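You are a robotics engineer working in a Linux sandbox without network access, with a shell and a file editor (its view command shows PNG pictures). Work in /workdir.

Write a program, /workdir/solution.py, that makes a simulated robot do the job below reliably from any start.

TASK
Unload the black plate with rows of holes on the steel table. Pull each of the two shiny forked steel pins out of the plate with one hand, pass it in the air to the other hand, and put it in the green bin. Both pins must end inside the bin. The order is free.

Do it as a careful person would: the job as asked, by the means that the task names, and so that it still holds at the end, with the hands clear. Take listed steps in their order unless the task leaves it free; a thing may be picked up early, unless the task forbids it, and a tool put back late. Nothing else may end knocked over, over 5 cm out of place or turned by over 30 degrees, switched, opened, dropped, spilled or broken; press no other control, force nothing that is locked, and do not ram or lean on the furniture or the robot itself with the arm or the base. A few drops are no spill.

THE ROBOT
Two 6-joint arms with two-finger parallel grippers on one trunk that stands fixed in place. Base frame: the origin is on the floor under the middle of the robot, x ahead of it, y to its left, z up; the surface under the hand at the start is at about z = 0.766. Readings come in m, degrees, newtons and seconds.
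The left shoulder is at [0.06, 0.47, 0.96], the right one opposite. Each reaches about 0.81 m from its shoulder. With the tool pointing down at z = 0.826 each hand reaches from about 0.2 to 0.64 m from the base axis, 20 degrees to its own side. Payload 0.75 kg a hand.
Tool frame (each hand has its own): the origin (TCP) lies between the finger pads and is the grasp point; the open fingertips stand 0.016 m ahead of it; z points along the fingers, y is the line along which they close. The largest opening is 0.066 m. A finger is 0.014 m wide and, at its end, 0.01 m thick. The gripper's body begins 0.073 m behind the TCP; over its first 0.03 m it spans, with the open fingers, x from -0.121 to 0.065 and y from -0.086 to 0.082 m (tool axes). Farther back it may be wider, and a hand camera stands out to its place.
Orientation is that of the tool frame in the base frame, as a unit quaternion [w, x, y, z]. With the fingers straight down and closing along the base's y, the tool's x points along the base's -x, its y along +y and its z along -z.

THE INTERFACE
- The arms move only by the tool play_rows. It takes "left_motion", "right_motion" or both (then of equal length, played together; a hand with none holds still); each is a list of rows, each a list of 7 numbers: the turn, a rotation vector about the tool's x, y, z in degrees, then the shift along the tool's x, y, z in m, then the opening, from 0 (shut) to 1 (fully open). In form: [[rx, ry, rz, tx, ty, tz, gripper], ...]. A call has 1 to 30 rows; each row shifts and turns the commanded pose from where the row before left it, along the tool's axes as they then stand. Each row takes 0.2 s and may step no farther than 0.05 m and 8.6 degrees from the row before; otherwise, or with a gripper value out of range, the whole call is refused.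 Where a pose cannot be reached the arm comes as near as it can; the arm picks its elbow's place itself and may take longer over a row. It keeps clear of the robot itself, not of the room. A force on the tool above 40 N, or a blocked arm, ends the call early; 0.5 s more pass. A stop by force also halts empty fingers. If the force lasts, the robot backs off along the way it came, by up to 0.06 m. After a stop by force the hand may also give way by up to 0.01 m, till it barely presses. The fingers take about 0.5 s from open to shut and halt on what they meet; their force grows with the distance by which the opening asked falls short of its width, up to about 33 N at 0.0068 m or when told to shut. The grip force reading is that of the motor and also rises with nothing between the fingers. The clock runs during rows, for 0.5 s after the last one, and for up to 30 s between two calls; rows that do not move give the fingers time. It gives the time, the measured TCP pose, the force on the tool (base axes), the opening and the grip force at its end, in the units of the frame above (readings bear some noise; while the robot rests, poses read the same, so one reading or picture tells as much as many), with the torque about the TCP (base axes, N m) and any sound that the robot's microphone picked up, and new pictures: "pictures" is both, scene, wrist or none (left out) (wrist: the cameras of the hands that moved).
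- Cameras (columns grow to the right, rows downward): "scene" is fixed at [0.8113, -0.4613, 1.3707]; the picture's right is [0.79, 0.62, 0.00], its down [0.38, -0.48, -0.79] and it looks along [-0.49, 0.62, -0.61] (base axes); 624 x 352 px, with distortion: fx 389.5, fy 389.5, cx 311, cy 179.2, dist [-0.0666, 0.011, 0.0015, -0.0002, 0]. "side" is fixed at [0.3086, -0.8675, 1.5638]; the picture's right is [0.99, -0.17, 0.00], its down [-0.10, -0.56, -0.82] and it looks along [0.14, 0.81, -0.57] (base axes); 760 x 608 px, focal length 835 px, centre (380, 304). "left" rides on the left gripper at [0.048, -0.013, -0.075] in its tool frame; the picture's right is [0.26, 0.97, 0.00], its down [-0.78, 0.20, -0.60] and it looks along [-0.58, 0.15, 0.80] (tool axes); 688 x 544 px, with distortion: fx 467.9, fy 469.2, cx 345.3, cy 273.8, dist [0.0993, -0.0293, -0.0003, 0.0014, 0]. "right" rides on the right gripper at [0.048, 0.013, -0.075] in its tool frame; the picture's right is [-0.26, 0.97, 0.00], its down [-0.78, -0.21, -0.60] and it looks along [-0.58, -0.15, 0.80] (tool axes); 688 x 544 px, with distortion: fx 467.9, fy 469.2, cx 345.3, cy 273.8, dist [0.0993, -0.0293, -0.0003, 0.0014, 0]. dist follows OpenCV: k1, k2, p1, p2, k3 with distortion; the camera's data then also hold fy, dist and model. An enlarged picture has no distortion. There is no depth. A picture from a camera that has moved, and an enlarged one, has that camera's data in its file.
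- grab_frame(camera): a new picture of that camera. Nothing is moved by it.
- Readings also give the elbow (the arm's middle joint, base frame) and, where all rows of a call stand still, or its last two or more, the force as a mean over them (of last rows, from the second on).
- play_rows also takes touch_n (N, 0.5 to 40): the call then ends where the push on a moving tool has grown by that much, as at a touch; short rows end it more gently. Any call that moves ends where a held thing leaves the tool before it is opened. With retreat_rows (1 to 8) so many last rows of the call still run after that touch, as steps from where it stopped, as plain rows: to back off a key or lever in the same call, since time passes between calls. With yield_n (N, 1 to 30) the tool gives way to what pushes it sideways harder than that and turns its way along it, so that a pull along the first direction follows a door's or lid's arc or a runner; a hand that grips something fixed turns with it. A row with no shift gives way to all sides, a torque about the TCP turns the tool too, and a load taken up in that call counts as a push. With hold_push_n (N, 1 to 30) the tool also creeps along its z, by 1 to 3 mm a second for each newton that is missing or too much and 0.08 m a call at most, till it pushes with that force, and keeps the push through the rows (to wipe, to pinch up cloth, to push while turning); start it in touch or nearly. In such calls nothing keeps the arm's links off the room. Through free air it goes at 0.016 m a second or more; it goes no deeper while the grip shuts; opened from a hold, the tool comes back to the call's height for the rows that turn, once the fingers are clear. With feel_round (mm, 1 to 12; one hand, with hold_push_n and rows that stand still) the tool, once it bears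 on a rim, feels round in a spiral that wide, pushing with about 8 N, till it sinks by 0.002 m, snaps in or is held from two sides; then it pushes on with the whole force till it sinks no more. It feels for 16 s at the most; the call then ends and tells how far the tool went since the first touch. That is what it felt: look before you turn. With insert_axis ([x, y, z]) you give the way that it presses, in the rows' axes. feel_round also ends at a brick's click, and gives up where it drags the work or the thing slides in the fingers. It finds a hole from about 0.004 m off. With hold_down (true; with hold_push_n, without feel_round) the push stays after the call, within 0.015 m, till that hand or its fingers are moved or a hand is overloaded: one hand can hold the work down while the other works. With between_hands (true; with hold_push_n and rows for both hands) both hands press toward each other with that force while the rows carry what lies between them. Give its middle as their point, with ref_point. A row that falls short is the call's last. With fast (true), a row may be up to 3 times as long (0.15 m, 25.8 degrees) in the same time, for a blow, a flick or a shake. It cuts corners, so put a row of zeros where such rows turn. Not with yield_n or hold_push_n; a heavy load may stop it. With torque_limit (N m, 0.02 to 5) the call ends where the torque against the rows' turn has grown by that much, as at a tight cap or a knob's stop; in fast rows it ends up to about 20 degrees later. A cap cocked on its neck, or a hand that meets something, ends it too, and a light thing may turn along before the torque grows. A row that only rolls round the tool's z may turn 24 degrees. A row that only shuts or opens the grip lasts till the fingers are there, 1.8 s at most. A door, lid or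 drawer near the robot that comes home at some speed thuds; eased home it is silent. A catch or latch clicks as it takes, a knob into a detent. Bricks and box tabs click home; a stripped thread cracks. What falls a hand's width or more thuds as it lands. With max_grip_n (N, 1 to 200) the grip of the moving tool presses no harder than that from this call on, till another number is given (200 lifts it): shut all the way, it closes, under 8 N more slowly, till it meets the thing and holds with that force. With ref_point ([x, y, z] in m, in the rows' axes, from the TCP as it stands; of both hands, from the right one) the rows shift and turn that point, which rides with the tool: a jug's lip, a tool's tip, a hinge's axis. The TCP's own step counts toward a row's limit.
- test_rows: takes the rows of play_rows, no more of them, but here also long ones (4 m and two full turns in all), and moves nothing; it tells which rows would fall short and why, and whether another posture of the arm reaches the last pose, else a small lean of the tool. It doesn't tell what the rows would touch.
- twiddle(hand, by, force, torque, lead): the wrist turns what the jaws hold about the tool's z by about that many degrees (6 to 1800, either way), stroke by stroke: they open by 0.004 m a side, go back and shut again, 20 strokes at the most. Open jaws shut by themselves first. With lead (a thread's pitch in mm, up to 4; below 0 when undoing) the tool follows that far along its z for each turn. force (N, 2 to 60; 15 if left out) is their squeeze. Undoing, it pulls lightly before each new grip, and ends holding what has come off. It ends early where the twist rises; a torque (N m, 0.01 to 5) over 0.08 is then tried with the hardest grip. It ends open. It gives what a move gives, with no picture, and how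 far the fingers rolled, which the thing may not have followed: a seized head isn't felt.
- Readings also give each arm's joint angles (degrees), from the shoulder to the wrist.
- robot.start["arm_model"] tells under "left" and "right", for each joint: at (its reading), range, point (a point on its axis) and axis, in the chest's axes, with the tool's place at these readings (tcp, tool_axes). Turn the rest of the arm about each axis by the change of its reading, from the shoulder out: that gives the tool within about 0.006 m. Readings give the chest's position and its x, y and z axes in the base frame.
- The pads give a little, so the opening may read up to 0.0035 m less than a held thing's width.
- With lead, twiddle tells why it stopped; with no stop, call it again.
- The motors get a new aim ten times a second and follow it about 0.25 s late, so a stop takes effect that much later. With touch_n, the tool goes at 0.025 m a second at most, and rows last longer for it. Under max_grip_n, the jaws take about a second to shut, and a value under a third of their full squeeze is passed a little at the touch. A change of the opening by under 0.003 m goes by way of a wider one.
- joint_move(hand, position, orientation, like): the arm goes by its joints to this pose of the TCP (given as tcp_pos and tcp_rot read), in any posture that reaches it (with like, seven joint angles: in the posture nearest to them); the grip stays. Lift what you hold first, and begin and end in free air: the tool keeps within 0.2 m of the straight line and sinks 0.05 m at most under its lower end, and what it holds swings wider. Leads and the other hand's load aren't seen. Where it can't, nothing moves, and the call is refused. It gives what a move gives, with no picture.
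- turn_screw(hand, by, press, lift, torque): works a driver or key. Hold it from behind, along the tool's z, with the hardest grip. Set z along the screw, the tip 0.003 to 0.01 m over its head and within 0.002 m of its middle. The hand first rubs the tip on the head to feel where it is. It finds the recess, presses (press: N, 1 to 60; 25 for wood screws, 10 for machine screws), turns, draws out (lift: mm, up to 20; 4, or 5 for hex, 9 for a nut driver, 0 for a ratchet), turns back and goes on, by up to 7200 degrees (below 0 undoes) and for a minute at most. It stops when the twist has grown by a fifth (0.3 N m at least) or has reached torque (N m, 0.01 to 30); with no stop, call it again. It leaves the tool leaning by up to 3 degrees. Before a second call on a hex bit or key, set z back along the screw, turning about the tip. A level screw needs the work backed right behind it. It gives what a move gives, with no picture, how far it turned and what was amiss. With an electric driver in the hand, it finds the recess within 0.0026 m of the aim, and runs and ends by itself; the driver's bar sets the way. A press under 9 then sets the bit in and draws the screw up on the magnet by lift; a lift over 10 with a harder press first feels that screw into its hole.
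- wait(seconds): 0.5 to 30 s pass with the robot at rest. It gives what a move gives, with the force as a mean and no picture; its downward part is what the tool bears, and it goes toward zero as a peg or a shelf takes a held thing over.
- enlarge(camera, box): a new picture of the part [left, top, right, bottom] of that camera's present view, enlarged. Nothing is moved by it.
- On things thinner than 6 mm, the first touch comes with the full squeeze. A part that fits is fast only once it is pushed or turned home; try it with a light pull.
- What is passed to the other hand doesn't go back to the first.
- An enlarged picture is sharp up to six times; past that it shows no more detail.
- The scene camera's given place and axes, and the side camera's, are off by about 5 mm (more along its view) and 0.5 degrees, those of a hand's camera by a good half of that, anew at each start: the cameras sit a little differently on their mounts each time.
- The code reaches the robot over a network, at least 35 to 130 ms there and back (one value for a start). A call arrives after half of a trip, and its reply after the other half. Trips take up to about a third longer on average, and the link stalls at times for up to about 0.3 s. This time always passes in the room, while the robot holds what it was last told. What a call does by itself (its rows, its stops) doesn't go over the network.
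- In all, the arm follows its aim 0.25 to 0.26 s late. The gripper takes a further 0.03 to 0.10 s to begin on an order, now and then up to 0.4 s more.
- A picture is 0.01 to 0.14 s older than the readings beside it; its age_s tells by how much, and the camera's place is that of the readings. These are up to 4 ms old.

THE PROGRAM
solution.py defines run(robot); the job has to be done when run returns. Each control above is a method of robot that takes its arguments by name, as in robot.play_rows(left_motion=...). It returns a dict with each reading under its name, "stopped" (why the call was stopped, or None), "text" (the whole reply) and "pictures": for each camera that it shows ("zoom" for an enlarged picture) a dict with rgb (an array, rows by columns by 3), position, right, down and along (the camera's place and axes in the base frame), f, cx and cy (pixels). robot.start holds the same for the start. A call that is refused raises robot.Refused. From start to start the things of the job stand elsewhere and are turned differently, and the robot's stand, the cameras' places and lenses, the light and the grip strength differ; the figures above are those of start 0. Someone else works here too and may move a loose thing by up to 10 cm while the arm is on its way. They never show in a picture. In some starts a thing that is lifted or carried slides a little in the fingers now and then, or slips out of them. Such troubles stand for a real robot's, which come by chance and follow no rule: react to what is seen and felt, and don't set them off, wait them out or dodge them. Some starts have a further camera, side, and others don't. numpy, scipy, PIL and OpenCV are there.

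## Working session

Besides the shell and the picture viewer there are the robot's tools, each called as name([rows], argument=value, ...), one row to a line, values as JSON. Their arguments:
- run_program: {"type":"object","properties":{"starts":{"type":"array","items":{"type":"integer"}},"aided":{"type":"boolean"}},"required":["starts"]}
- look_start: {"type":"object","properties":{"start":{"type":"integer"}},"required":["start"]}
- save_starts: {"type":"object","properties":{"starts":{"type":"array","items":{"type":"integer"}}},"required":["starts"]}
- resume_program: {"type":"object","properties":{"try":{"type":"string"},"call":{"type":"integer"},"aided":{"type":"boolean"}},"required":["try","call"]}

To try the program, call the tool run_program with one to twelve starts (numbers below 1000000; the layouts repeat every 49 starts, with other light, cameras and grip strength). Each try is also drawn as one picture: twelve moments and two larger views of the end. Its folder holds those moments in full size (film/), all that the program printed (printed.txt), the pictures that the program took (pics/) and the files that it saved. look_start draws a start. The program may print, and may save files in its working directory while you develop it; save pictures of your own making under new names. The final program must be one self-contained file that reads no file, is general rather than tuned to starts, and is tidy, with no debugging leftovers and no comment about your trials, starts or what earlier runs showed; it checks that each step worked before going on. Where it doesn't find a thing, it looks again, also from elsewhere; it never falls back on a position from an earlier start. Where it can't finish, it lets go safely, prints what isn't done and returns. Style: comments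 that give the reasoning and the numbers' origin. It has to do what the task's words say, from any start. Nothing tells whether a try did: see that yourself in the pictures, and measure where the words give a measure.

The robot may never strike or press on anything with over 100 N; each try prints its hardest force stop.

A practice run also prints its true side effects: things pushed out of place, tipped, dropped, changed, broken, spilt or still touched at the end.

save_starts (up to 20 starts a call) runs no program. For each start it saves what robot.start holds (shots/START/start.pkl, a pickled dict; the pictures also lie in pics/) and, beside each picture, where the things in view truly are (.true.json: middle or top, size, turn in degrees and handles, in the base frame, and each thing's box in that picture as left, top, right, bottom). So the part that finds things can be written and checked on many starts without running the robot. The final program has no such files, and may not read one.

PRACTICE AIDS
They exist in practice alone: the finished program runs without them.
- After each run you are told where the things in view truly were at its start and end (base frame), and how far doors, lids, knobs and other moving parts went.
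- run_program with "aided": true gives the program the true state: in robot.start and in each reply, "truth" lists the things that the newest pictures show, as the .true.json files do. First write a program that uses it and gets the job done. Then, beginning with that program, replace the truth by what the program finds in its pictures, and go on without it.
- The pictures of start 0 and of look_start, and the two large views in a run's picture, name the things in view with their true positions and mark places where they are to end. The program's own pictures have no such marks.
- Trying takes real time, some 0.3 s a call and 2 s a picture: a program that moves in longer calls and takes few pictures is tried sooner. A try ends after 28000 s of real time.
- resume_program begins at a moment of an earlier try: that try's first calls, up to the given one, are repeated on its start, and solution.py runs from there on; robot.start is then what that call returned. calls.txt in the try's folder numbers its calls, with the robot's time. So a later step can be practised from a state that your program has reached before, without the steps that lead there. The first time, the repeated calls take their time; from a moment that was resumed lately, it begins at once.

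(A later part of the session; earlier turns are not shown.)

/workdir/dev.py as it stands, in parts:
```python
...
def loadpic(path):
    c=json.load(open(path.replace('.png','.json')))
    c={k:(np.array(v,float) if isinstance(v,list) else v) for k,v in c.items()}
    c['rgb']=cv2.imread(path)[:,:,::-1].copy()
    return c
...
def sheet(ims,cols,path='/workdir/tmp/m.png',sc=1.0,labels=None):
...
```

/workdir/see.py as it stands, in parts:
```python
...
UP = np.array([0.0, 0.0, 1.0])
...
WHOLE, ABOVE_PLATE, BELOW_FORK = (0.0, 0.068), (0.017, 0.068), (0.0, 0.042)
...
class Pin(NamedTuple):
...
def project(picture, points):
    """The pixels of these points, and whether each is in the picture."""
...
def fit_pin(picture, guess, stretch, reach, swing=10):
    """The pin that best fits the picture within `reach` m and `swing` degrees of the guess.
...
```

```bash
cd /workdir && cat src/d_job.py src/z_debug.py build.sh brief.sh dev.py dbg.py
```

```text
# ---------------------------------------------------------------- the job

# The bench buffer overhangs the bin's side of the table. It and the plate are both bolted down,
# so it is laid out in the plate's axes, as measured in the pictures: its axle's x and z, the
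# (from y, to y, radius) of spindle, wheel, boss and motor, and the corners of its base.
BUFFER_AXLE = np.array([0.087, 1.003])
BUFFER_PARTS = [(0.327, 0.52, 0.016), (0.375, 0.415, 0.076), (0.51, 0.57, 0.04), (0.56, 1.2, 0.09)]
BUFFER_BASE = np.array([(-0.205, 0.495, TABLE_Z), (0.325, 1.2, 0.81)])

# The hands meet where both reach with ease, high enough for a level hand to clear the bin.
MEETING = np.array([0.39, -0.03, 0.90])
PARK = {"left": np.array([0.24, 0.22, 1.0, 0, 0, 0]), "right": np.array([0.24, -0.24, 1.0, 0, 0, 0])}
# Between the level and the downward hand, the wrist passes through straight, where it cannot
# lean. So the left hand turns down here first, and leans only on the way on to the bin.
TURNED_DOWN = np.array([0.36, 0.0, 0.895, 10, 0, 0])
HOVER_Z = 0.875  # the fingertips clear the rim by 2 cm even when the arm sags
FORK_GRIP, FLANGE_GRIP = 0.052, 0.016  # heights on the pin that keep the two hands' fingers apart
RELEASE_GAP = 0.035
CLEAR_VIEW = np.array([-0.07, 0, 0.17])  # in the tool's axes: seen, and not behind a finger
SURE = 0.36  # pins match 0.4 to 0.75 of their outline, clutter about 0.3
LYING = [turn(UP, heading)[:, 0] for heading in range(0, 360, 10)]


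def outside(excess):
    """The distance to a box or drum, from how far a point lies beyond each of its bounds."""
    return np.linalg.norm(np.maximum(excess, 0), axis=-1) + np.minimum(excess.max(-1), 0)


def hovering(pose):
    return np.where(np.arange(6) == 2, HOVER_Z, pose)


class Job:
    def __init__(self, robot):
        self.robot, readings = robot, dict(robot.start)
        self.left, self.right = Arm(robot, "left", readings), Arm(robot, "right", readings)
        self.plate = self.bin = None
        self.done = 0

    # ---- choosing poses

    def ease(self, arm, poses, gap=FULL_GAP, pin=None):
        """How safe each pose is: 1 with all margins kept, 0 at a touch or at the end of reach."""
        finger = FINGER_BALLS + [0, gap / 2, 0, 0]
        low = [finger, finger * [1, -1, 1, 1]]  # these may come down to the table
        if pin is not None:
            low.append([[*pin.point(height), PIN_RADIUS] for height in (0.009, 0.034, 0.059)])
        balls = np.vstack([HAND_BALLS, *low])
        wrist, elbow, spare = arm.joints(poses)
        hand = poses[:, None, :3] + balls[:, :3] @ arm.axes(poses).transpose(0, 2, 1)
        centres = np.hstack([hand, np.linspace(wrist, elbow, 6, axis=1)[:, 1:]])
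        radii = np.r_[balls[:, 3], [0.035] * 5]

        def margin(distance, wanted):
            return (distance - radii[:distance.shape[1]]).min(1) / wanted

        # The buffer gets the widest margin, since it is only known from the fixed cameras.
        own = self.plate.to_own(centres)
        off_axle = np.linalg.norm(own[..., ::2] - BUFFER_AXLE, axis=2)
        margins = [margin(outside(np.dstack([y0 - own[..., 1], own[..., 1] - y1, off_axle - r])), 0.055)
                   for y0, y1, r in BUFFER_PARTS]
        margins.append(margin(outside(np.maximum(BUFFER_BASE[0] - own, own - BUFFER_BASE[1])), 0.03))
        margins.append(margin(hand[:, :len(HAND_BALLS), 2] - PLATE_Z, 0.015))
        if self.bin is not None:
            wall = np.abs(self.beyond_walls(centres))
            margins.append(margin(outside(np.dstack([wall, centres[..., 2] - RIM_Z])), 0.028))
        return np.minimum(np.min([spare, *margins], 0), 1)

    def beyond_walls(self, points):
        """How far points lie outside the bin, seen from above; below 0 inside it."""
        return outside(np.abs(self.bin.to_own(points)[..., :2]) - BIN_HALF)

    def ease_of_way(self, arm, start, poses):
        gap = arm.gap
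        return np.min([self.ease(arm, start + share * (poses - start), gap, arm.pin)
                       for share in (0.5, 0.75, 1)], 0)

    def look_at(self, arm, spot):
        """A picture of this spot from a safe pose of the open hand, or None if there is none."""
        poses = grid(*spot[:, None], range(0, 41, 10), [0], range(-60, 61, 20))
        views = []
        for distance in (1, 1.3, 1.6):
            views.append(poses - np.c_[arm.axes(poses) @ CLEAR_VIEW * distance, 0 * poses[:, 3:]])
        views = np.vstack(views)
        ease = self.ease_of_way(arm, arm.aim, views)
        ease[views[:, 2] < HOVER_Z + 0.01] = 0
        cost = np.linalg.norm(views[:, :3] - spot, axis=1) + np.abs(views[:, 3:]) @ [1e-3, 0, 3e-4]
        best = np.argmax(ease - cost)
        if ease[best] < 0.5:
            return None
        arm.move(views[best])
        return arm.look()

    def grip_pose(self, arm, pin, height, tilts):
        """The pose that grips the pin at this height with its foot toward the tool's x.

        Earlier tilts are preferred. At the end of its reach, the arm grips with the fingertips.
        """
        poses = grid(*pin.point(height)[:, None], tilts, [0], [0])
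        own = pin.axis @ arm.axes(poses)
        poses[:, 5] = np.degrees(np.arctan2(-own[:, 1], -own[:, 0]))
        short = np.repeat([0, 0.003, 0.006], len(poses))
        cost = np.tile(np.linspace(0, 0.1, len(poses)), 3) + 80 * short
        poses = np.tile(poses, (3, 1))
        poses[:, :3] -= short[:, None] * arm.axes(poses)[:, :, 2]
        return poses[np.argmax(self.ease(arm, poses, arm.opening) - cost)]

    def drop_pose(self, start):
        """Where the left hand lets go: low in the bin, and as clear of everything as can be."""
        arm = self.left
        ends = np.array([arm.pin.point(0), arm.pin.point(PIN_LENGTH)])

        def placed(own):
            return np.c_[own[:, :2] @ turn(UP, self.bin.yaw)[:2, :2].T + self.bin.xy, own[:, 2:]]

        def ease(poses):
            tips = poses[:, None, :3] + ends @ arm.axes(poses).transpose(0, 2, 1)
            return np.min([self.ease(arm, poses, RELEASE_GAP, arm.pin),
                           self.ease_of_way(arm, start, hovering(poses)),
                           -self.beyond_walls(tips).max(1) / 0.03], 0)

        def cost(own):
            # Of equally safe poses, the lower one with the smaller turn of the wrist is better.
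            poses = placed(own.T)
            return 6 * poses[:, 2] + np.abs(poses - start)[:, 3:] @ [1e-3, 1e-3, 4e-4] - ease(poses)

        bounds = [*np.outer(BIN_HALF, [-1, 1]), (0.788, 0.83), (-20, 40), (-50, 50), (-120, 120)]
        best = differential_evolution(cost, bounds, popsize=30, maxiter=60, tol=0, seed=0,
                                      polish=False, updating="deferred", vectorized=True)
        pose = placed(best.x[None])
        if ease(pose) < 0.2:
            raise Failed("the left hand cannot get into the bin safely")
        return pose[0]

    # ---- finding

    def fixed_pictures(self):
        names = [name for name in ("scene", "side") if name in self.robot.start["pictures"]]
        return [self.robot.grab_frame(camera=name)["pictures"][name] for name in names]

    def locate_bin(self, hand_picture=None):
        """Renew the bin's place, as the left hand must aim for it; tell how far that moved it."""
        # The hand may truly be 2 cm from where the fixed cameras would put it. Its own camera
        # is off only by its 4 degrees over the distance.
        sightings = [(picture, 0.02) for picture in self.fixed_pictures()]
        if hand_picture is not None:
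            sightings.append((hand_picture, 0.003 + 0.05 * (hand_picture["position"][2] - RIM_Z)))
        before, self.bin = self.bin, find_bin(sightings, self.bin) or self.bin
        return np.inf if before is None else np.linalg.norm(self.bin.xy - before.xy)

    def survey(self):
        for arm in (self.left, self.right):
            arm.move(shifted(arm.aim, [-0.06, 0, 0]), PARK[arm.side])  # first away from the buffer
        self.plate = find_plate(self.fixed_pictures())[1]
        self.locate_bin()
        self.locate_bin(self.look_at(self.left, np.r_[self.bin.xy, PLATE_Z]))
        self.left.move(PARK["left"])

    def seated_pin(self):
        """The nearest pin that stands in the plate."""
        for spot in grid((0.06, -0.08), (0, 0.14, -0.14)):
            spot = self.plate.to_base(spot, TABLE_Z + PIN_LENGTH / 2)
            picture = self.look_at(self.right, spot)
            if picture is None:
                continue
            pins = [pin for pin in scan_for_pins(picture, spot, 0.24, [UP], ABOVE_PLATE)
                    if pin.score > SURE + 0.06 and abs(pin.mid[2] - spot[2]) < 0.03
                    and outside(np.abs(self.plate.to_own(pin.mid)[:2]) - PLATE_HALF) < 0.02]
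            if pins:
                return min(pins, key=lambda pin: np.linalg.norm(pin.mid - self.right.shoulder))
        raise Failed("no pin was found in the plate")

    # ---- handling

    def grip(self, arm, pin, height, tilts, slope, stretch, reach):
        """Close in on a pin, looking after each leg, and shut the fingers on it.

        Friction holds the arm back by up to 2 cm, but by the same on legs that go the same way.
        So each leg aims beyond its goal by the last one's lag, and a miss is mended by backing
        off and coming in again.
        """
        lag, last = np.zeros(3), np.inf
        for distance in (0.1, 0.03, 0, 0.03, 0, 0.03, 0):
            goal = self.grip_pose(arm, pin, height, tilts)
            way = arm.axes(np.r_[goal[:3], 90 - slope, 0, 0])[:, 2]
            target = shifted(goal, lag - distance * way)
            if last == np.inf:
                arm.move(shifted(target, 0.03 * (UP - way)), target)
            else:
                arm.move(target, speed=0.07)
            if distance < last:
                lag = (arm.aim - arm.pose)[:3]
            last = distance
            pin = fit_pin(arm.look(), pin, stretch, reach)
            if pin.score < SURE:
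                raise Failed(f"the {arm.side} hand lost sight of the pin")
            reach = 0.016
            miss = np.linalg.norm((self.grip_pose(arm, pin, height, tilts) - arm.pose)[:3])
            if miss < 0.006:
                break
        if miss > 0.01:
            raise Failed(f"the {arm.side} hand did not get round the pin")
        arm.set_gap(0)
        if not arm.holds():
            raise Failed(f"the {arm.side} hand shut beside the pin")
        arm.note_held(pin)

    def pull(self):
        arm = self.right
        arm.set_gap(FULL_GAP)
        pin = self.seated_pin()
        arm.set_gap(0.05)
        self.grip(arm, pin, FORK_GRIP, range(45, 67, 3), 25, ABOVE_PLATE, 0.025)
        # Slowly while the shank is in its hole, then till the foot clears the bin and the other pin.
        arm.move(shifted(arm.aim, 0.115 * UP), speed=0.05)

    def pass_over(self):
        giver, taker = self.right, self.left
        x, _, z = giver.pin.axis
        pose = np.r_[MEETING, np.degrees(np.arctan2(-x, -z)), 0, 0]
        giver.move(shifted(pose, -giver.axes(pose) @ giver.pin.point(FLANGE_GRIP)), speed=0.1)
        seen = fit_pin(giver.look(), giver.held_pin(), WHOLE, 0.022, 20)
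        if seen.score > SURE:
            giver.note_held(seen)
        self.grip(taker, giver.held_pin(), FLANGE_GRIP, [80], 0, BELOW_FORK, 0.055)
        giver.set_gap(0.05)
        giver.move(shifted(giver.aim, -0.08 * giver.axes(giver.aim)[:, 2]), PARK["right"])
        taker.check_hold()

    def put_in_bin(self):
        arm = self.left
        arm.move(TURNED_DOWN, speed=0.1)
        self.locate_bin()
        for _ in range(5):
            drop, planned = self.drop_pose(arm.aim), self.bin
            arm.move(hovering(drop), speed=0.1)
            picture = arm.look()
            if self.locate_bin({**picture, "rgb": picture["rgb"][:250]}) < 0.025:
                break
        else:
            raise Failed("the bin's place did not settle")
        drop[:2] += self.bin.xy - planned.xy
        arm.move(hovering(drop), drop, speed=0.07)
        arm.look()
        arm.set_gap(RELEASE_GAP)
        arm.move(hovering(drop), speed=0.08)
        arm.set_gap(FULL_GAP)
        arm.look()
        arm.move(TURNED_DOWN, PARK["left"])


def run(robot):
    job = Job(robot)
    try:
        job.survey()
        while job.done < 2:
            job.pull()
            job.pass_over()
            job.put_in_bin()
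            job.done += 1
    except Failed as failure:
        print(f"Not done: {2 - job.done} of the two pins did not get into the bin, as {failure}.")


# ================================================================ DEBUG (development only)
import time as _time, pickle as _pickle
np.set_printoptions(precision=3, suppress=True, linewidth=220)
_LOG = []; _STATE = {"n": 0, "truth": []}
def _p(*a):
    _LOG.append(" ".join(str(x) for x in a))
class _Spy:
    def __init__(s, robot): s._r = robot; s.start = robot.start; s.Refused = robot.Refused
    def __getattr__(s, name):
        f = getattr(s._r, name)
        def call(**k):
            r = f(**k); _STATE["n"] += 1
            if r.get("truth"): _STATE["truth"] = r["truth"]
            if "clock" in r:
                h = k.get("hand") or ("left" if "left_motion" in k else "right")
                _p(f"#{_STATE['n']} {name} {h[0]} t{r['clock']} {np.array(r[h+'_tcp_pos'])} gap {r[h+'_finger_gap']} F {np.round(r[h+'_wrist_force']).astype(int)} q {np.round(r[h+'_joint angles']).astype(int)[[0,1,3,4,5,6]]}", r["stopped"] or "")
                if r["stopped"] or "sound" in r["text"] or "hear" in r["text"]: _p("   TEXT", [l for l in r["text"].split("\n") if not l.startswith(("left_", "right_", "chest", "clock"))])
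            else:
                tr = [(t["name"][:7], t["centre"], t.get("yaw"), t.get("tilt")) for t in r.get("truth") or [] if t["name"].endswith((" pin", " bin"))]
                _p(f"#{_STATE['n']} {name} {k}", tr)
            return r
        return call
def _wrap(owner, name, show):
    f = owner[name] if isinstance(owner, dict) else getattr(owner, name)
    def g(*a, **k):
        depth = _STATE.get("depth", 0); _STATE["depth"] = depth + (name == "scan_for_pins"); t = _time.time()
        try: r = f(*a, **k)
        finally: _STATE["depth"] = depth
        if not depth:
            text = show(r, *a)
            if text: _p(f"   {name} {text} [{_time.time()-t:.1f}s]")
        return r
    owner.__setitem__(name, g) if isinstance(owner, dict) else setattr(owner, name, g)
_FITS = []
def _fit(r, pic, g, stretch, *a):
    _FITS.append((_STATE["n"], tuple(map(np.array, r)), tuple(map(np.array, g)), stretch, a))
    return f"{r.score:.2f} {r.mid} ax {r.axis} moved {np.round((r.mid-g.mid)*1000).astype(int)}"
_wrap(globals(), "fit_pin", _fit)
_wrap(globals(), "scan_for_pins", lambda r, *a: str([(round(float(p.score), 2), np.round(p.mid, 3).tolist(), np.round(p.axis, 1).tolist()) for p in r]))
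_wrap(globals(), "find_bin", lambda r, s, *a: f"{len(s)} {r}")
_wrap(globals(), "find_plate", lambda r, *a: str(r))
_wrap(Job, "drop_pose", lambda r, j, st: f"{r} ease {j.ease(j.left, r[None], 0.035, j.left.pin)} {j.ease_of_way(j.left, st, hovering(r)[None])}")
_wrap(Job, "grip_pose", lambda r, j, arm, *a: "" if np.linalg.norm((r - arm.pose)[:3]) > 0.02 else f"{r} miss {np.round((r-arm.pose)[:3]*1000,1)} ease {j.ease(arm, r[None], arm.opening)}")
_wrap(Arm, "note_held", lambda r, arm, pin: f"{arm.side} {arm.pin.mid} {arm.pin.axis}")
def _init(self, *a):
    _p("!! raise", type(self).__name__, *a); Exception.__init__(self, *a)
Failed.__init__ = _init
_run = run
def run(robot):
    if _NO_SIDE: robot.start["pictures"].pop("side", None)
    try: _run(_Spy(robot))
    finally:
        open("debug.txt", "w").write("\n".join(_LOG) + "\n"); _pickle.dump(_FITS, open("fits.pkl", "wb"))
        print("calls", _STATE["n"], [l[:90] for l in _LOG if l.startswith("!!")][:8])
_look = Arm.look
def _look2(self):
    r = _look(self)
    if self.pin is not None:
        m = self.held_pin().mid
        t = [np.array(t["centre"]) for t in _STATE["truth"] if t["name"].endswith(" pin")]
        if t: _p("   held", m, "true-read mm", np.round(min((c - m for c in t), key=np.linalg.norm) * 1000).astype(int))
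    return r
Arm.look = _look2
#!/bin/bash
# build.sh [final|debug|noside]
cd /workdir
cat src/a_head.py <(echo; echo) src/b_see.py src/c_arm.py src/d_job.py > see.py
cp see.py solution.py
if [ "$1" != final ]; then cat src/z_debug.py >> solution.py; echo "_NO_SIDE = $([ "$1" = noside ] && echo True || echo False)" >> solution.py; fi
python3 -c "import solution" && wc -l see.py
#!/bin/bash
for r in "$@"; do echo "== $r"; grep -E "held \[|drop_pose|find_plate|!!|TEXT|find_bin|miss" runs/$r/debug.txt | uniq | sed -E 's/Place\(xy=array|np.float64|\[[0-9.]+s\]//g' | cut -c1-150; grep fit_pin runs/$r/debug.txt | awk '{printf "%s ",$2}'; echo; done
import pickle, json, glob, numpy as np, cv2
def load(s): return pickle.load(open(f'/workdir/shots/{s}/start.pkl','rb'))
def truth(s):
    th={}
    for f in glob.glob(f'/workdir/shots/{s}/pics/*.true.json'):
        for t in json.load(open(f))['things']:
            th[(t['name'],tuple(t['centre']))]=t
    return [th[k] for k in sorted(th)]
def project(P,c):
    d=np.asarray(P,float)-c['position']
    x,y,z=d@c['right'],d@c['down'],d@c['along']
    x=x/z;y=y/z
    if 'dist' in c:
        k1,k2,p1,p2,k3=c['dist']; r2=x*x+y*y; g=1+k1*r2+k2*r2*r2+k3*r2**3
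        x,y=x*g+2*p1*x*y+p2*(r2+2*x*x), y*g+p1*(r2+2*y*y)+2*p2*x*y
    return np.stack([c['cx']+c['f']*x,c['cy']+c.get('fy',c['f'])*y],-1)
def loadpic(path):
    c=json.load(open(path.replace('.png','.json')))
    c={k:(np.array(v,float) if isinstance(v,list) else v) for k,v in c.items()}
    c['rgb']=cv2.imread(path)[:,:,::-1].copy()
    return c
def ortho(c,x0,x1,y0,y1,z,res=0.001):
    X,Y=np.meshgrid(np.arange(x1,x0,-res),np.arange(y1,y0,-res),indexing='ij')
    uv=project(np.stack([X,Y,np.full_like(X,z)],-1),c).astype(np.float32)
    return cv2.remap(c['rgb'],uv[...,0],uv[...,1],cv2.INTER_LINEAR)
def sheet(ims,cols,path='/workdir/tmp/m.png',sc=1.0,labels=None):
    ims=[cv2.resize(np.ascontiguousarray(i),None,fx=sc,fy=sc,interpolation=cv2.INTER_AREA) for i in ims]
    ims=[i if i.ndim==3 else np.dstack([i]*3) for i in ims]
    if labels:
        for i,l in zip(ims,labels): cv2.putText(i,str(l),(5,20),0,0.6,(255,0,0),2)
    H=max(i.shape[0] for i in ims);W=max(i.shape[1] for i in ims)
    ims=[cv2.copyMakeBorder(i,0,H-i.shape[0],0,W-i.shape[1],0) for i in ims]
    while len(ims)%cols: ims.append(np.zeros_like(ims[0]))
    cv2.imwrite(path,np.vstack([np.hstack(ims[i:i+cols]) for i in range(0,len(ims),cols)])[:,:,::-1])
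def rays(uv,c):
    K=np.array([[c['f'],0,c['cx']],[0,c.get('fy',c['f']),c['cy']],[0,0,1]])
    n=cv2.undistortPoints(np.asarray(uv,float).reshape(-1,1,2),K,np.asarray(c.get('dist',np.zeros(5)))).reshape(-1,2)
    d=n[:,:1]*c['right']+n[:,1:]*c['down']+c['along']
    return d/np.linalg.norm(d,axis=1,keepdims=True)
def logpics(run):
    L=pickle.load(open(f'/workdir/runs/{run}/log.pkl','rb'))
    return {(x['tag'],c):(p,x['r']) for x in L['log'] for c,p in x['r']['pictures'].items()}
def sideview(c,foot,axis,res=0.0001,z0=-0.004,z1=0.074,w=0.014):
    foot=np.array(foot);axis=np.array(axis,float);axis/=np.linalg.norm(axis)
    s=np.cross(axis,foot-c['position']); s/=np.linalg.norm(s)
    Z,S=np.meshgrid(np.arange(z1,z0,-res),np.arange(-w,w,res),indexing='ij')
    uv=project(foot+Z[...,None]*axis+S[...,None]*s,c).astype(np.float32)
    return cv2.remap(c['rgb'],uv[...,0],uv[...,1],cv2.INTER_CUBIC)
import numpy as np, cv2
from see import *
def drawpin(pic,pin,stretch=WHOLE,half=0.055,step=0.0004,outline=True):
    eye=pic['position']; sight=unit(pin.mid-eye)
    v=View(pic,pin.mid,sight,pin.axis,half,step)
    im=np.clip(v.rgb,0,255).astype(np.uint8).copy()
    if outline:
        px,_=v.marks(pin_outline(pin,eye,stretch),pin)
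        for x,y in px: 
            if 0<=y<im.shape[0]-1 and 0<=x<im.shape[1]-1: im[int(round(y)),int(round(x))]=(255,0,0)
    return np.ascontiguousarray(np.rot90(im))
```

```bash
cd /workdir && ls runs | tr '\n' ' '; echo; tail -22 runs/010_start17/debug.txt | cut -c1-260; echo; tail -14 runs/010_start25/debug.txt | cut -c1-260; ls runs/010_start17 runs/010_start17/pics | tr '\n' ' '
```

```text
004_start0 005_start0 006_start0 008_start0 008_start1 008_start14 009_start10 009_start11 009_start12 009_start13 009_start2 009_start3 009_start4 009_start5 009_start6 009_start7 009_start8 009_start9 010_start15 010_start16 010_start17 010_start18 010_start19 010_start20 010_start21 010_start22 010_start23 010_start24 010_start25 010_start26 
#39 grab_frame {'camera': 'left'} [('burred ', [0.605, 0.055, 0.784], -80.0, 0), ('green p', [0.448, 0.193, 0.78], 87.0, 0), ('burred ', [0.433, 0.181, 0.862], -41.0, 84)]
   held [0.432 0.18  0.864] true-read mm [ 1  1 -2]
#40 grab_frame {'camera': 'scene'} [('burred ', [0.605, 0.055, 0.784], -80.0, 0), ('green p', [0.448, 0.193, 0.78], 87.0, 0), ('burred ', [0.433, 0.181, 0.862], -41.0, 84)]
#41 grab_frame {'camera': 'side'} [('burred ', [0.605, 0.055, 0.784], -80.0, 0), ('green p', [0.448, 0.193, 0.78], 87.0, 0), ('burred ', [0.433, 0.181, 0.862], -41.0, 84)]
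   find_bin 3 Place(xy=array([0.448, 0.184]), yaw=86.0) [11.9s]
#42 play_rows l t87.2 [0.439 0.194 0.794] gap 0.0165 F [ 2 -2  5] q [ 39  32  98 -10  43 -71] 
#43 grab_frame {'camera': 'left'} [('burred ', [0.605, 0.055, 0.784], -80.0, 0), ('green p', [0.448, 0.193, 0.78], 87.0, 0), ('burred ', [0.432, 0.18, 0.796], -42.0, 83)]
   held [0.43  0.179 0.798] true-read mm [ 2  1 -2]
#44 play_rows l t88.6 [0.439 0.194 0.794] gap 0.0347 F [ 4 -5  0] q [ 39  32  98 -10  43 -71] 
#45 play_rows l t90.8 [0.433 0.199 0.859] gap 0.0347 F [  0   0 -10] q [ 39  25  95  -9  55 -73] 
#46 play_rows l t91.7 [0.433 0.199 0.861] gap 0.0655 F [ 3 -4 -7] q [ 39  25  95  -9  55 -73] 
#47 grab_frame {'camera': 'left'} [('burred ', [0.605, 0.055, 0.784], -80.0, 0), ('green p', [0.448, 0.193, 0.78], 87.0, 0), ('burred ', [0.439, 0.173, 0.763], 170.0, 91)]
#48 play_rows l t96.8 [0.239 0.216 0.994] gap 0.0655 F [  9 -14   0] q [ 55  -7 111   0  77   0] 
#49 play_rows r t97.8 [ 0.243 -0.24   0.999] gap 0.066 F [2 4 0] q [ 51 -11 114   0  77  -1] 
#50 play_rows r t100.7 [ 0.499 -0.175  0.959] gap 0.066 F [-22 -15  -6] q [34 37 54  0 89  0] 
#51 grab_frame {'camera': 'right'} [('burred ', [0.605, 0.055, 0.784], -80.0, 0), ('green p', [0.448, 0.193, 0.78], 87.0, 0), ('burred ', [0.439, 0.173, 0.763], 170.0, 91)]
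   scan_for_pins [(0.5, [0.622, 0.039, 0.806], [-0.1, -0.1, 1.0]), (0.3, [0.756, -0.299, 0.802], [-0.4, -0.0, 0.9]), (0.0, [0.501, -0.159, 0.768], [-0.2, -0.1, 1.0])] [9.9s]
#52 play_rows r t104.5 [ 0.5   -0.175  0.959] gap 0.0499 F [-5 -4  1] q [34 37 54  0 88  0] 
#53 play_rows r t107.9 [ 0.553 -0.027  0.87 ] gap 0.0499 F [-14 -10   5] q [ 42  42  85  -1 -10   2] 
#54 grab_frame {'camera': 'right'} [('burred ', [0.605, 0.055, 0.784], -80.0, 0), ('green p', [0.448, 0.193, 0.78], 87.0, 0), ('burred ', [0.439, 0.173, 0.763], 170.0, 91)]
   fit_pin 0.18 [0.64  0.058 0.793] ax [0.215 0.062 0.975] moved [ 18  19 -14] [2.6s]
!! raise Failed the right hand lost sight of the pin

#44 play_rows l t92.9 [0.504 0.169 0.83 ] gap 0.0346 F [ 2 -2  0] q [ 50  46  77 -55  67 -58] 
#45 play_rows l t94.7 [0.501 0.173 0.858] gap 0.0346 F [ 4 -4 -9] q [ 50  43  77 -53  70 -63] 
#46 play_rows l t95.8 [0.501 0.174 0.859] gap 0.0653 F [ 1  0 -8] q [ 50  43  77 -53  70 -63] 
#47 grab_frame {'camera': 'left'} [('burred ', [0.555, 0.055, 0.784], -80.0, 0), ('green p', [0.497, 0.201, 0.78], -163.0, 0), ('burred ', [0.493, 0.282, 0.763], 111.0, 91)]
#48 play_rows l t101.9 [0.24  0.218 0.997] gap 0.0653 F [  6 -11  -1] q [ 55  -8 111   0  77   0] 
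#49 play_rows r t102.9 [ 0.239 -0.24   1.   ] gap 0.0654 F [ 1  2 -4] q [ 52 -12 114   0  77   0] 
#50 play_rows r t105.5 [ 0.445 -0.167  0.958] gap 0.0654 F [-17 -13  -4] q [38 28 70  0 82  0] 
#51 grab_frame {'camera': 'right'} [('burred ', [0.555, 0.055, 0.784], -80.0, 0), ('green p', [0.497, 0.201, 0.78], -163.0, 0), ('burred ', [0.493, 0.282, 0.763], 111.0, 91)]
   scan_for_pins [(0.56, [0.57, 0.043, 0.787], [-0.1, -0.0, 1.0]), (0.28, [0.626, -0.195, 0.808], [-0.4, 0.1, 0.9]), (0.0, [0.46, -0.161, 0.786], [-0.2, -0.1, 1.0]), (0.0, [0.479, -0.031, 0.735], [0.0, -0.2, 1.0])] [2.5s]
#52 play_rows r t109.2 [ 0.446 -0.168  0.958] gap 0.0498 F [-6 -4  1] q [38 28 70  0 82  0] 
#53 play_rows r t112.0 [ 0.503 -0.024  0.85 ] gap 0.0498 F [-13 -12   4] q [45 39 84  1 12 -4] 
#54 grab_frame {'camera': 'right'} [('burred ', [0.555, 0.055, 0.784], -80.0, 0), ('green p', [0.497, 0.201, 0.78], -163.0, 0), ('burred ', [0.493, 0.282, 0.763], 111.0, 91)]
   fit_pin 0.23 [0.591 0.09  0.786] ax [0.224 0.147 0.963] moved [21 47 -1] [0.8s]
!! raise Failed the right hand lost sight of the pin
runs/010_start17: calls.txt debug.txt film film.png fits.pkl pics printed.txt solution.py  runs/010_start17/pics: 000_left.json 000_left.png 000_right.json 000_right.png 000_scene.json 000_scene.png 000_side.json 000_side.png 004_scene.json 004_scene.png 005_side.json 005_side.png 006_scene.json 006_scene.png 007_side.json 007_side.png 010_left.json 010_left.png 011_scene.json 011_scene.png 012_side.json 012_side.png 017_right.json 017_right.png 021_right.json 021_right.png 024_right.json 024_right.png 026_right.json 026_right.png 031_right.json 031_right.png 034_left.json 034_left.png 036_left.json 036_left.png 039_left.json 039_left.png 045_scene.json 045_scene.png 046_side.json 046_side.png 049_left.json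 049_left.png 050_scene.json 050_scene.png 051_side.json 051_side.png 054_left.json 054_left.png 058_left.json 058_left.png 063_right.json 063_right.png 067_right.json 067_right.png 
```

```bash
cd /workdir && grep -h scan_for_pins runs/009_*/debug.txt runs/010_*/debug.txt | cut -c1-230 | head -60
```

```text
   scan_for_pins [(0.68, [0.545, -0.192, 0.79], [-0.0, 0.0, 1.0]), (0.32, [0.449, -0.22, 0.777], [-0.2, -0.1, 1.0]), (0.29, [0.507, -0.057, 0.751], [-0.1, -0.3, 1.0])] [8.5s]
   scan_for_pins [(0.56, [0.547, -0.201, 0.792], [-0.0, 0.0, 1.0]), (0.47, [0.556, -0.022, 0.774], [-0.0, 0.0, 1.0]), (0.26, [0.429, -0.215, 0.78], [-0.2, -0.0, 1.0]), (0.24, [0.467, -0.082, 0.731], [-0.0, -0.3, 1.0])] [6.8s]
   scan_for_pins [(0.47, [0.555, -0.024, 0.775], [-0.0, 0.0, 1.0]), (0.28, [0.432, -0.215, 0.791], [-0.2, -0.1, 1.0]), (0.28, [0.612, -0.253, 0.787], [-0.4, 0.1, 0.9]), (0.25, [0.462, -0.091, 0.747], [-0.0, -0.3, 1.0])] [11.2s]
   scan_for_pins [(0.67, [0.55, -0.19, 0.778], [0.0, -0.0, 1.0]), (0.29, [0.663, 0.071, 0.735], [-0.3, -0.4, 0.9]), (0.29, [0.659, -0.349, 0.775], [-0.5, 0.1, 0.8]), (0.27, [0.446, -0.202, 0.752], [-0.1, -0.1, 1.0])] [5.2s]
   scan_for_pins [(0.33, [0.459, -0.202, 0.741], [-0.2, -0.1, 1.0]), (0.3, [0.672, 0.078, 0.744], [-0.4, -0.4, 0.8]), (0.29, [0.669, -0.352, 0.76], [-0.5, 0.1, 0.8]), (0.25, [0.832, -0.365, 0.723], [-0.0, -0.0, 1.0])] [6.9s]
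   scan_for_pins [(0.66, [0.549, -0.01, 0.786], [0.0, -0.0, 1.0]), (0.31, [0.46, -0.077, 0.802], [-0.1, -0.1, 1.0]), (0.29, [0.652, -0.113, 0.803], [-0.4, 0.1, 0.9]), (0.29, [0.622, 0.228, 0.733], [-0.3, -0.5, 0.8])] [7.2s]
   scan_for_pins [(0.64, [0.543, -0.129, 0.803], [-0.0, -0.0, 1.0]), (0.33, [0.617, -0.232, 0.73], [-0.4, 0.1, 0.9]), (0.3, [0.434, -0.161, 0.804], [-0.1, -0.1, 1.0]), (0.28, [0.511, 0.025, 0.779], [-0.2, -0.4, 0.9])] [16.2s]
   scan_for_pins [(0.33, [0.618, -0.233, 0.729], [-0.4, 0.1, 0.9]), (0.33, [0.439, -0.161, 0.773], [-0.1, -0.1, 1.0]), (0.28, [0.465, -0.033, 0.733], [-0.0, -0.3, 0.9]), (0.26, [0.509, 0.021, 0.785], [-0.0, -0.2, 1.0])] [11.1s]
   scan_for_pins [(0.59, [0.541, 0.051, 0.801], [-0.0, -0.0, 1.0]), (0.28, [0.49, 0.155, 0.774], [-0.2, -0.4, 0.9]), (0.26, [0.68, -0.072, 0.832], [-0.5, -0.1, 0.8]), (0.22, [0.534, 0.209, 0.798], [0.1, 0.5, 0.9])] [10.3s]
   scan_for_pins [(0.65, [0.554, -0.241, 0.796], [-0.0, 0.0, 1.0]), (0.39, [0.755, -0.409, 0.795], [-0.3, 0.1, 0.9]), (0.37, [0.462, -0.25, 0.756], [-0.2, -0.1, 1.0]), (0.25, [0.531, -0.097, 0.787], [-0.1, -0.2, 1.0])] [7.2s]
   scan_for_pins [(0.38, [0.75, -0.408, 0.798], [-0.4, 0.1, 0.9]), (0.35, [0.457, -0.251, 0.771], [-0.2, -0.1, 1.0]), (0.27, [0.528, -0.099, 0.782], [-0.3, -0.4, 0.9]), (0.18, [0.678, -0.352, 0.806], [-0.5, 0.2, 0.8])] [12.4s]
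   scan_for_pins [(0.59, [0.555, -0.059, 0.8], [-0.1, 0.0, 1.0]), (0.41, [0.462, -0.144, 0.818], [-0.2, -0.1, 1.0]), (0.26, [0.529, 0.083, 0.776], [-0.1, -0.2, 1.0]), (0.25, [0.495, -0.012, 0.782], [-0.1, -0.2, 1.0])] [9.2s]
   scan_for_pins [(0.69, [0.551, -0.185, 0.79], [-0.0, -0.0, 1.0]), (0.36, [0.78, -0.355, 0.743], [0.5, -0.3, 0.8]), (0.31, [0.439, -0.208, 0.766], [-0.1, -0.1, 1.0]), (0.29, [0.56, 0.001, 0.771], [-0.3, -0.4, 0.9])] [6.9s]
   scan_for_pins [(0.4, [0.456, -0.196, 0.738], [-0.2, -0.1, 1.0]), (0.32, [0.801, -0.359, 0.72], [-0.2, -0.1, 1.0]), (0.31, [0.651, -0.357, 0.773], [-0.5, 0.1, 0.8]), (0.28, [0.557, -0.001, 0.76], [-0.2, -0.3, 0.9])] [13.5s]
   scan_for_pins [(0.67, [0.553, -0.001, 0.788], [-0.0, -0.0, 1.0]), (0.35, [0.472, -0.089, 0.734], [-0.2, -0.1, 1.0]), (0.28, [0.534, 0.146, 0.786], [-0.2, -0.5, 0.9]), (0.27, [0.771, -0.158, 0.78], [-0.6, 0.0, 0.8])] [6.4s]
   scan_for_pins [(0.68, [0.547, -0.178, 0.793], [-0.1, -0.0, 1.0]), (0.33, [0.447, -0.203, 0.793], [-0.2, -0.1, 1.0]), (0.29, [0.531, -0.02, 0.774], [-0.2, -0.4, 0.9]), (0.27, [0.721, -0.302, 0.725], [-0.5, 0.1, 0.9])] [8.7s]
   scan_for_pins [(0.3, [0.46, -0.197, 0.768], [-0.2, -0.1, 1.0]), (0.28, [0.53, -0.023, 0.766], [-0.2, -0.3, 0.9]), (0.25, [0.718, -0.303, 0.723], [-0.5, 0.1, 0.9])] [12.2s]
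   scan_for_pins [(0.66, [0.547, 0.005, 0.794], [-0.1, -0.0, 1.0]), (0.29, [0.807, -0.16, 0.729], [-0.6, 0.0, 0.8]), (0.29, [0.449, -0.08, 0.808], [-0.1, -0.1, 1.0]), (0.28, [0.505, 0.119, 0.768], [-0.1, -0.3, 0.9])] [5.7s]
   scan_for_pins [(0.7, [0.551, -0.124, 0.797], [-0.1, -0.0, 1.0]), (0.29, [0.521, 0.029, 0.729], [-0.2, -0.4, 0.9]), (0.26, [0.463, -0.145, 0.775], [-0.1, -0.1, 1.0])] [7.5s]
   scan_for_pins [(0.39, [0.467, -0.042, 0.745], [-0.2, -0.4, 0.9]), (0.38, [0.454, -0.145, 0.756], [-0.2, -0.1, 1.0]), (0.3, [0.522, 0.032, 0.732], [-0.2, -0.3, 0.9])] [13.0s]
   scan_for_pins [(0.63, [0.548, 0.06, 0.795], [-0.1, -0.0, 1.0]), (0.28, [0.509, 0.19, 0.771], [-0.2, -0.4, 0.9]), (0.28, [0.717, -0.056, 0.796], [-0.5, -0.1, 0.8]), (0.19, [0.492, 0.107, 0.778], [-0.1, -0.1, 1.0])] [8.4s]
   scan_for_pins [(0.69, [0.551, -0.123, 0.795], [-0.0, -0.0, 1.0]), (0.61, [0.555, 0.06, 0.798], [-0.0, -0.1, 1.0]), (0.6, [0.44, -0.163, 0.746], [-0.2, -0.1, 1.0]), (0.29, [0.457, -0.037, 0.748], [-0.2, -0.4, 0.9])] [16.4s]
   scan_for_pins [(0.61, [0.557, 0.063, 0.795], [-0.0, -0.1, 1.0]), (0.38, [0.755, -0.253, 0.796], [-0.4, -0.0, 0.9]), (0.37, [0.455, -0.034, 0.732], [-0.2, -0.4, 0.9]), (0.29, [0.429, -0.147, 0.773], [-0.1, -0.1, 1.0])] [11.5s]
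   scan_for_pins [(0.62, [0.596, -0.224, 0.79], [-0.0, -0.0, 1.0]), (0.43, [0.775, -0.415, 0.782], [-0.5, 0.2, 0.9]), (0.33, [0.491, -0.235, 0.781], [-0.1, -0.1, 1.0]), (0.27, [0.61, -0.064, 0.771], [-0.2, -0.3, 0.9])] [19.2s]
   scan_for_pins [(0.45, [0.771, -0.413, 0.786], [-0.5, 0.2, 0.9]), (0.43, [0.49, -0.236, 0.792], [-0.2, -0.1, 1.0]), (0.27, [0.617, -0.059, 0.781], [-0.2, -0.3, 0.9])] [13.7s]
   scan_for_pins [(0.61, [0.551, -0.181, 0.794], [-0.0, -0.0, 1.0]), (0.3, [0.456, -0.208, 0.752], [-0.2, -0.1, 1.0]), (0.29, [0.621, 0.036, 0.753], [-0.3, -0.4, 0.8]), (0.28, [0.662, -0.36, 0.78], [-0.5, 0.1, 0.8])] [4.1s]
   scan_for_pins [(0.32, [0.451, -0.21, 0.774], [-0.2, -0.1, 1.0]), (0.3, [0.599, 0.01, 0.734], [-0.3, -0.4, 0.9]), (0.28, [0.624, 0.04, 0.781], [-0.3, -0.4, 0.9]), (0.28, [0.657, -0.358, 0.784], [-0.5, 0.1, 0.8])] [13.0s]
   scan_for_pins [(0.62, [0.548, 0.0, 0.798], [-0.0, -0.0, 1.0]), (0.38, [0.457, -0.084, 0.747], [-0.1, -0.1, 1.0]), (0.28, [0.587, 0.19, 0.782], [-0.3, -0.5, 0.8]), (0.21, [0.549, 0.091, 0.777], [0.0, 0.0, 1.0])] [11.8s]
   scan_for_pins [(0.62, [0.552, -0.173, 0.801], [-0.1, -0.0, 1.0]), (0.4, [0.477, -0.09, 0.744], [-0.2, -0.4, 0.9]), (0.26, [0.471, -0.198, 0.733], [-0.2, -0.1, 1.0]), (0.19, [0.542, 0.025, 0.725], [-0.0, -0.2, 1.0])] [18.0s]
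   scan_for_pins [(0.28, [0.458, -0.221, 0.787], [-0.1, -0.1, 1.0]), (0.27, [0.72, -0.32, 0.805], [-0.3, 0.1, 1.0]), (0.27, [0.55, 0.001, 0.781], [-0.1, -0.3, 1.0])] [10.9s]
   scan_for_pins [(0.59, [0.512, -0.072, 0.739], [-0.3, -0.1, 1.0]), (0.57, [0.552, 0.012, 0.799], [-0.1, -0.0, 1.0]), (0.31, [0.828, -0.145, 0.729], [-0.6, -0.0, 0.8]), (0.27, [0.528, 0.152, 0.781], [-0.1, -0.4, 0.9])] [12.7s]
   scan_for_pins [(0.61, [0.547, -0.187, 0.801], [-0.0, -0.1, 1.0]), (0.32, [0.813, -0.42, 0.711], [-0.3, 0.0, 0.9]), (0.29, [0.588, -0.036, 0.777], [-0.3, -0.4, 0.9]), (0.0, [0.448, -0.226, 0.777], [-0.2, -0.1, 1.0])] [11.3s]
   scan_for_pins [(0.34, [0.807, -0.42, 0.714], [-0.4, 0.0, 0.9]), (0.0, [0.586, -0.034, 0.777], [-0.3, -0.4, 0.9]), (0.0, [0.456, -0.221, 0.754], [-0.2, -0.1, 1.0])] [2.8s]
   scan_for_pins [(0.59, [0.551, -0.003, 0.798], [-0.0, -0.1, 1.0]), (0.3, [0.768, -0.208, 0.789], [-0.6, 0.1, 0.8]), (0.3, [0.554, 0.12, 0.752], [-0.2, -0.4, 0.9]), (0.0, [0.455, -0.098, 0.763], [-0.1, -0.2, 1.0])] [4.1s]
   scan_for_pins [(0.61, [0.546, -0.177, 0.789], [-0.0, -0.1, 1.0]), (0.29, [0.636, 0.061, 0.786], [-0.3, -0.5, 0.8]), (0.28, [0.611, 0.032, 0.727], [-0.2, -0.3, 0.9]), (0.0, [0.445, -0.184, 0.763], [-0.1, -0.1, 1.0])] [14.7s]
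   scan_for_pins [(0.32, [0.785, -0.339, 0.74], [-0.1, -0.1, 1.0]), (0.29, [0.615, 0.042, 0.729], [-0.3, -0.4, 0.9]), (0.0, [0.44, -0.186, 0.773], [-0.1, -0.1, 1.0])] [8.8s]
   scan_for_pins [(0.58, [0.548, 0.003, 0.788], [0.0, -0.1, 1.0]), (0.28, [0.576, 0.201, 0.787], [-0.3, -0.5, 0.8]), (0.28, [0.77, -0.116, 0.746], [-0.5, 0.0, 0.8]), (0.27, [0.498, 0.031, 0.819], [-0.2, -0.3, 0.9])] [5.0s]
   scan_for_pins [(0.58, [0.598, -0.14, 0.813], [-0.1, -0.0, 1.0]), (0.5, [0.621, 0.039, 0.807], [-0.1, -0.1, 1.0]), (0.28, [0.752, -0.297, 0.804], [-0.3, -0.1, 0.9]), (0.0, [0.507, -0.175, 0.79], [-0.2, -0.1, 1.0])] [14.1s]
   scan_for_pins [(0.5, [0.622, 0.039, 0.806], [-0.1, -0.1, 1.0]), (0.3, [0.756, -0.299, 0.802], [-0.4, -0.0, 0.9]), (0.0, [0.501, -0.159, 0.768], [-0.2, -0.1, 1.0])] [9.9s]
   scan_for_pins [(0.64, [0.552, -0.182, 0.799], [-0.1, -0.0, 1.0]), (0.27, [0.838, -0.374, 0.722], [0.5, -0.3, 0.8]), (0.27, [0.552, -0.006, 0.773], [-0.2, -0.3, 0.9]), (0.0, [0.455, -0.224, 0.771], [-0.2, -0.0, 1.0])] [7.3s]
   scan_for_pins [(0.28, [0.803, -0.362, 0.741], [-0.3, 0.1, 1.0]), (0.26, [0.548, -0.012, 0.756], [-0.1, -0.2, 1.0]), (0.0, [0.458, -0.201, 0.76], [-0.2, -0.1, 1.0]), (0.0, [0.477, -0.093, 0.733], [-0.0, -0.2, 1.0])] [8.4s]
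   scan_for_pins [(0.58, [0.552, 0.003, 0.796], [-0.1, -0.0, 1.0]), (0.29, [0.719, -0.133, 0.79], [-0.5, 0.0, 0.8]), (0.28, [0.529, 0.136, 0.773], [-0.2, -0.4, 0.9]), (0.22, [0.503, 0.049, 0.783], [-0.1, -0.1, 1.0])] [9.3s]
   scan_for_pins [(0.65, [0.542, -0.195, 0.786], [-0.0, 0.1, 1.0]), (0.28, [0.533, -0.016, 0.759], [-0.1, -0.2, 1.0]), (0.0, [0.45, -0.224, 0.769], [-0.2, -0.0, 1.0]), (0.0, [0.476, -0.08, 0.73], [-0.2, -0.4, 0.9])] [4.4s]
   scan_for_pins [(0.34, [0.757, -0.328, 0.785], [-0.3, -0.0, 0.9]), (0.29, [0.537, -0.013, 0.745], [-0.2, -0.3, 0.9]), (0.0, [0.447, -0.228, 0.803], [-0.2, -0.0, 1.0]), (0.0, [0.615, -0.262, 0.796], [-0.4, 0.1, 0.9])] [2.2s]
   scan_for_pins [(0.66, [0.545, -0.016, 0.782], [-0.0, 0.1, 1.0]), (0.29, [0.716, -0.108, 0.772], [-0.4, 0.0, 0.9]), (0.29, [0.513, 0.14, 0.779], [-0.1, -0.4, 0.9]), (0.0, [0.459, -0.1, 0.783], [-0.1, -0.0, 1.0])] [2.4s]
   scan_for_pins [(0.62, [0.546, -0.132, 0.799], [-0.0, -0.1, 1.0]), (0.39, [0.578, 0.075, 0.767], [-0.1, -0.3, 1.0]), (0.28, [0.536, 0.041, 0.765], [-0.2, -0.4, 0.9]), (0.0, [0.429, -0.152, 0.77], [-0.1, -0.2, 1.0])] [11.6s]
   scan_for_pins [(0.36, [0.591, 0.095, 0.758], [0.0, 0.1, 1.0]), (0.29, [0.536, 0.042, 0.761], [-0.2, -0.3, 0.9]), (0.0, [0.431, -0.152, 0.77], [-0.1, -0.2, 1.0]), (0.0, [0.616, -0.24, 0.726], [-0.4, 0.1, 0.9])] [10.8s]
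   scan_for_pins [(0.52, [0.55, 0.049, 0.798], [-0.0, -0.1, 1.0]), (0.29, [0.511, 0.181, 0.774], [-0.2, -0.5, 0.9]), (0.19, [0.567, 0.168, 0.731], [0.1, 0.1, 1.0]), (0.19, [0.495, 0.1, 0.757], [-0.0, 0.2, 1.0])] [4.4s]
   scan_for_pins [(0.58, [0.544, -0.217, 0.796], [-0.0, -0.1, 1.0]), (0.35, [0.759, -0.404, 0.759], [-0.3, 0.0, 0.9]), (0.23, [0.556, -0.057, 0.772], [-0.1, -0.2, 1.0]), (0.0, [0.442, -0.235, 0.812], [-0.2, -0.2, 1.0])] [3.7s]
   scan_for_pins [(0.34, [0.761, -0.404, 0.758], [-0.3, 0.0, 0.9]), (0.23, [0.552, -0.06, 0.749], [-0.1, -0.2, 1.0]), (0.2, [0.718, -0.355, 0.742], [-0.5, 0.2, 0.9]), (0.0, [0.438, -0.232, 0.732], [-0.2, -0.1, 1.0])] [4.6s]
   scan_for_pins [(0.59, [0.54, -0.035, 0.799], [-0.0, -0.1, 1.0]), (0.28, [0.524, 0.093, 0.744], [-0.1, -0.3, 0.9]), (0.0, [0.434, -0.108, 0.773], [-0.1, -0.2, 1.0]), (0.0, [0.464, -0.002, 0.733], [-0.0, -0.3, 0.9])] [2.7s]
   scan_for_pins [(0.61, [0.541, -0.18, 0.801], [-0.0, -0.1, 1.0]), (0.39, [0.704, -0.355, 0.804], [-0.5, 0.2, 0.8]), (0.27, [0.534, -0.023, 0.775], [-0.2, -0.3, 0.9]), (0.0, [0.428, -0.198, 0.761], [-0.1, -0.1, 1.0])] [2.4s]
   scan_for_pins [(0.64, [0.552, -0.19, 0.795], [-0.1, 0.0, 1.0]), (0.32, [0.768, -0.358, 0.757], [-0.2, -0.1, 1.0]), (0.29, [0.538, -0.023, 0.748], [-0.2, -0.3, 0.9]), (0.0, [0.44, -0.231, 0.762], [-0.2, -0.0, 1.0])] [15.4s]
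   scan_for_pins [(0.33, [0.792, -0.366, 0.746], [0.4, -0.3, 0.8]), (0.26, [0.536, -0.022, 0.741], [-0.2, -0.3, 0.9]), (0.0, [0.456, -0.212, 0.764], [-0.2, -0.1, 1.0]), (0.0, [0.471, -0.096, 0.733], [-0.1, -0.3, 0.9])] [2.2s]
   scan_for_pins [(0.64, [0.555, -0.008, 0.795], [-0.1, -0.0, 1.0]), (0.27, [0.52, 0.13, 0.777], [-0.2, -0.4, 0.9]), (0.0, [0.456, -0.089, 0.761], [-0.1, -0.1, 1.0]), (0.0, [0.461, 0.034, 0.732], [-0.0, -0.3, 0.9])] [3.3s]
   scan_for_pins [(0.69, [0.545, -0.176, 0.786], [0.0, -0.1, 1.0]), (0.29, [0.604, 0.053, 0.782], [-0.3, -0.5, 0.8]), (0.0, [0.417, -0.193, 0.8], [-0.1, -0.1, 1.0])] [14.2s]
   scan_for_pins [(0.31, [0.61, 0.057, 0.785], [-0.3, -0.4, 0.8]), (0.28, [0.591, 0.033, 0.758], [-0.3, -0.4, 0.9]), (0.0, [0.437, -0.188, 0.802], [-0.2, -0.2, 1.0]), (0.0, [0.481, -0.094, 0.734], [-0.0, -0.2, 1.0])] [3.1s]
   scan_for_pins [(0.66, [0.544, 0.008, 0.788], [0.0, -0.1, 1.0]), (0.29, [0.553, 0.199, 0.78], [-0.2, -0.5, 0.8]), (0.0, [0.427, -0.059, 0.767], [-0.1, -0.1, 1.0]), (0.0, [0.516, 0.12, 0.782], [-0.2, -0.4, 0.9])] [6.0s]
   scan_for_pins [(0.64, [0.562, -0.137, 0.799], [-0.1, 0.0, 1.0]), (0.55, [0.571, 0.044, 0.785], [-0.1, 0.0, 1.0]), (0.0, [0.45, -0.164, 0.778], [-0.2, -0.1, 1.0]), (0.0, [0.474, -0.037, 0.746], [0.0, -0.2, 1.0])] [13.8s]
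   scan_for_pins [(0.56, [0.57, 0.043, 0.787], [-0.1, -0.0, 1.0]), (0.28, [0.626, -0.195, 0.808], [-0.4, 0.1, 0.9]), (0.0, [0.46, -0.161, 0.786], [-0.2, -0.1, 1.0]), (0.0, [0.479, -0.031, 0.735], [0.0, -0.2, 1.0])] [2.5s]
```

```bash
cd /workdir && cat > t7.py <<'E'
import glob, pickle, numpy as np, cv2
from dev import loadpic, sheet
from see import *
np.set_printoptions(precision=3,suppress=True)
ims=[]
for r,g in (('010_start17',(0.622,0.039,0.806)),('010_start25',(0.57,0.043,0.787))):
    fs=sorted(glob.glob(f'runs/{r}/pics/*_right.png'))[-2:]
    for f in fs:
        p=loadpic(f); im=p['rgb'].copy()
        uv,_=project(p,np.array(g)); cv2.circle(im,tuple(int(x) for x in uv),6,(255,0,0),2); ims.append(im)
    print(fit_pin(p,Pin(np.array(g),UP),ABOVE_PLATE,0.05))
sheet(ims,2,sc=0.7)
E
python3 t7.py
```

```text
Pin(mid=array([0.621, 0.094, 0.804]), axis=array([ 0.157, -0.054,  0.986]), score=np.float64(0.17647536795362528))
Pin(mid=array([0.552, 0.069, 0.788]), axis=array([-0.053, -0.019,  0.998]), score=np.float64(0.5351631222765172))
```

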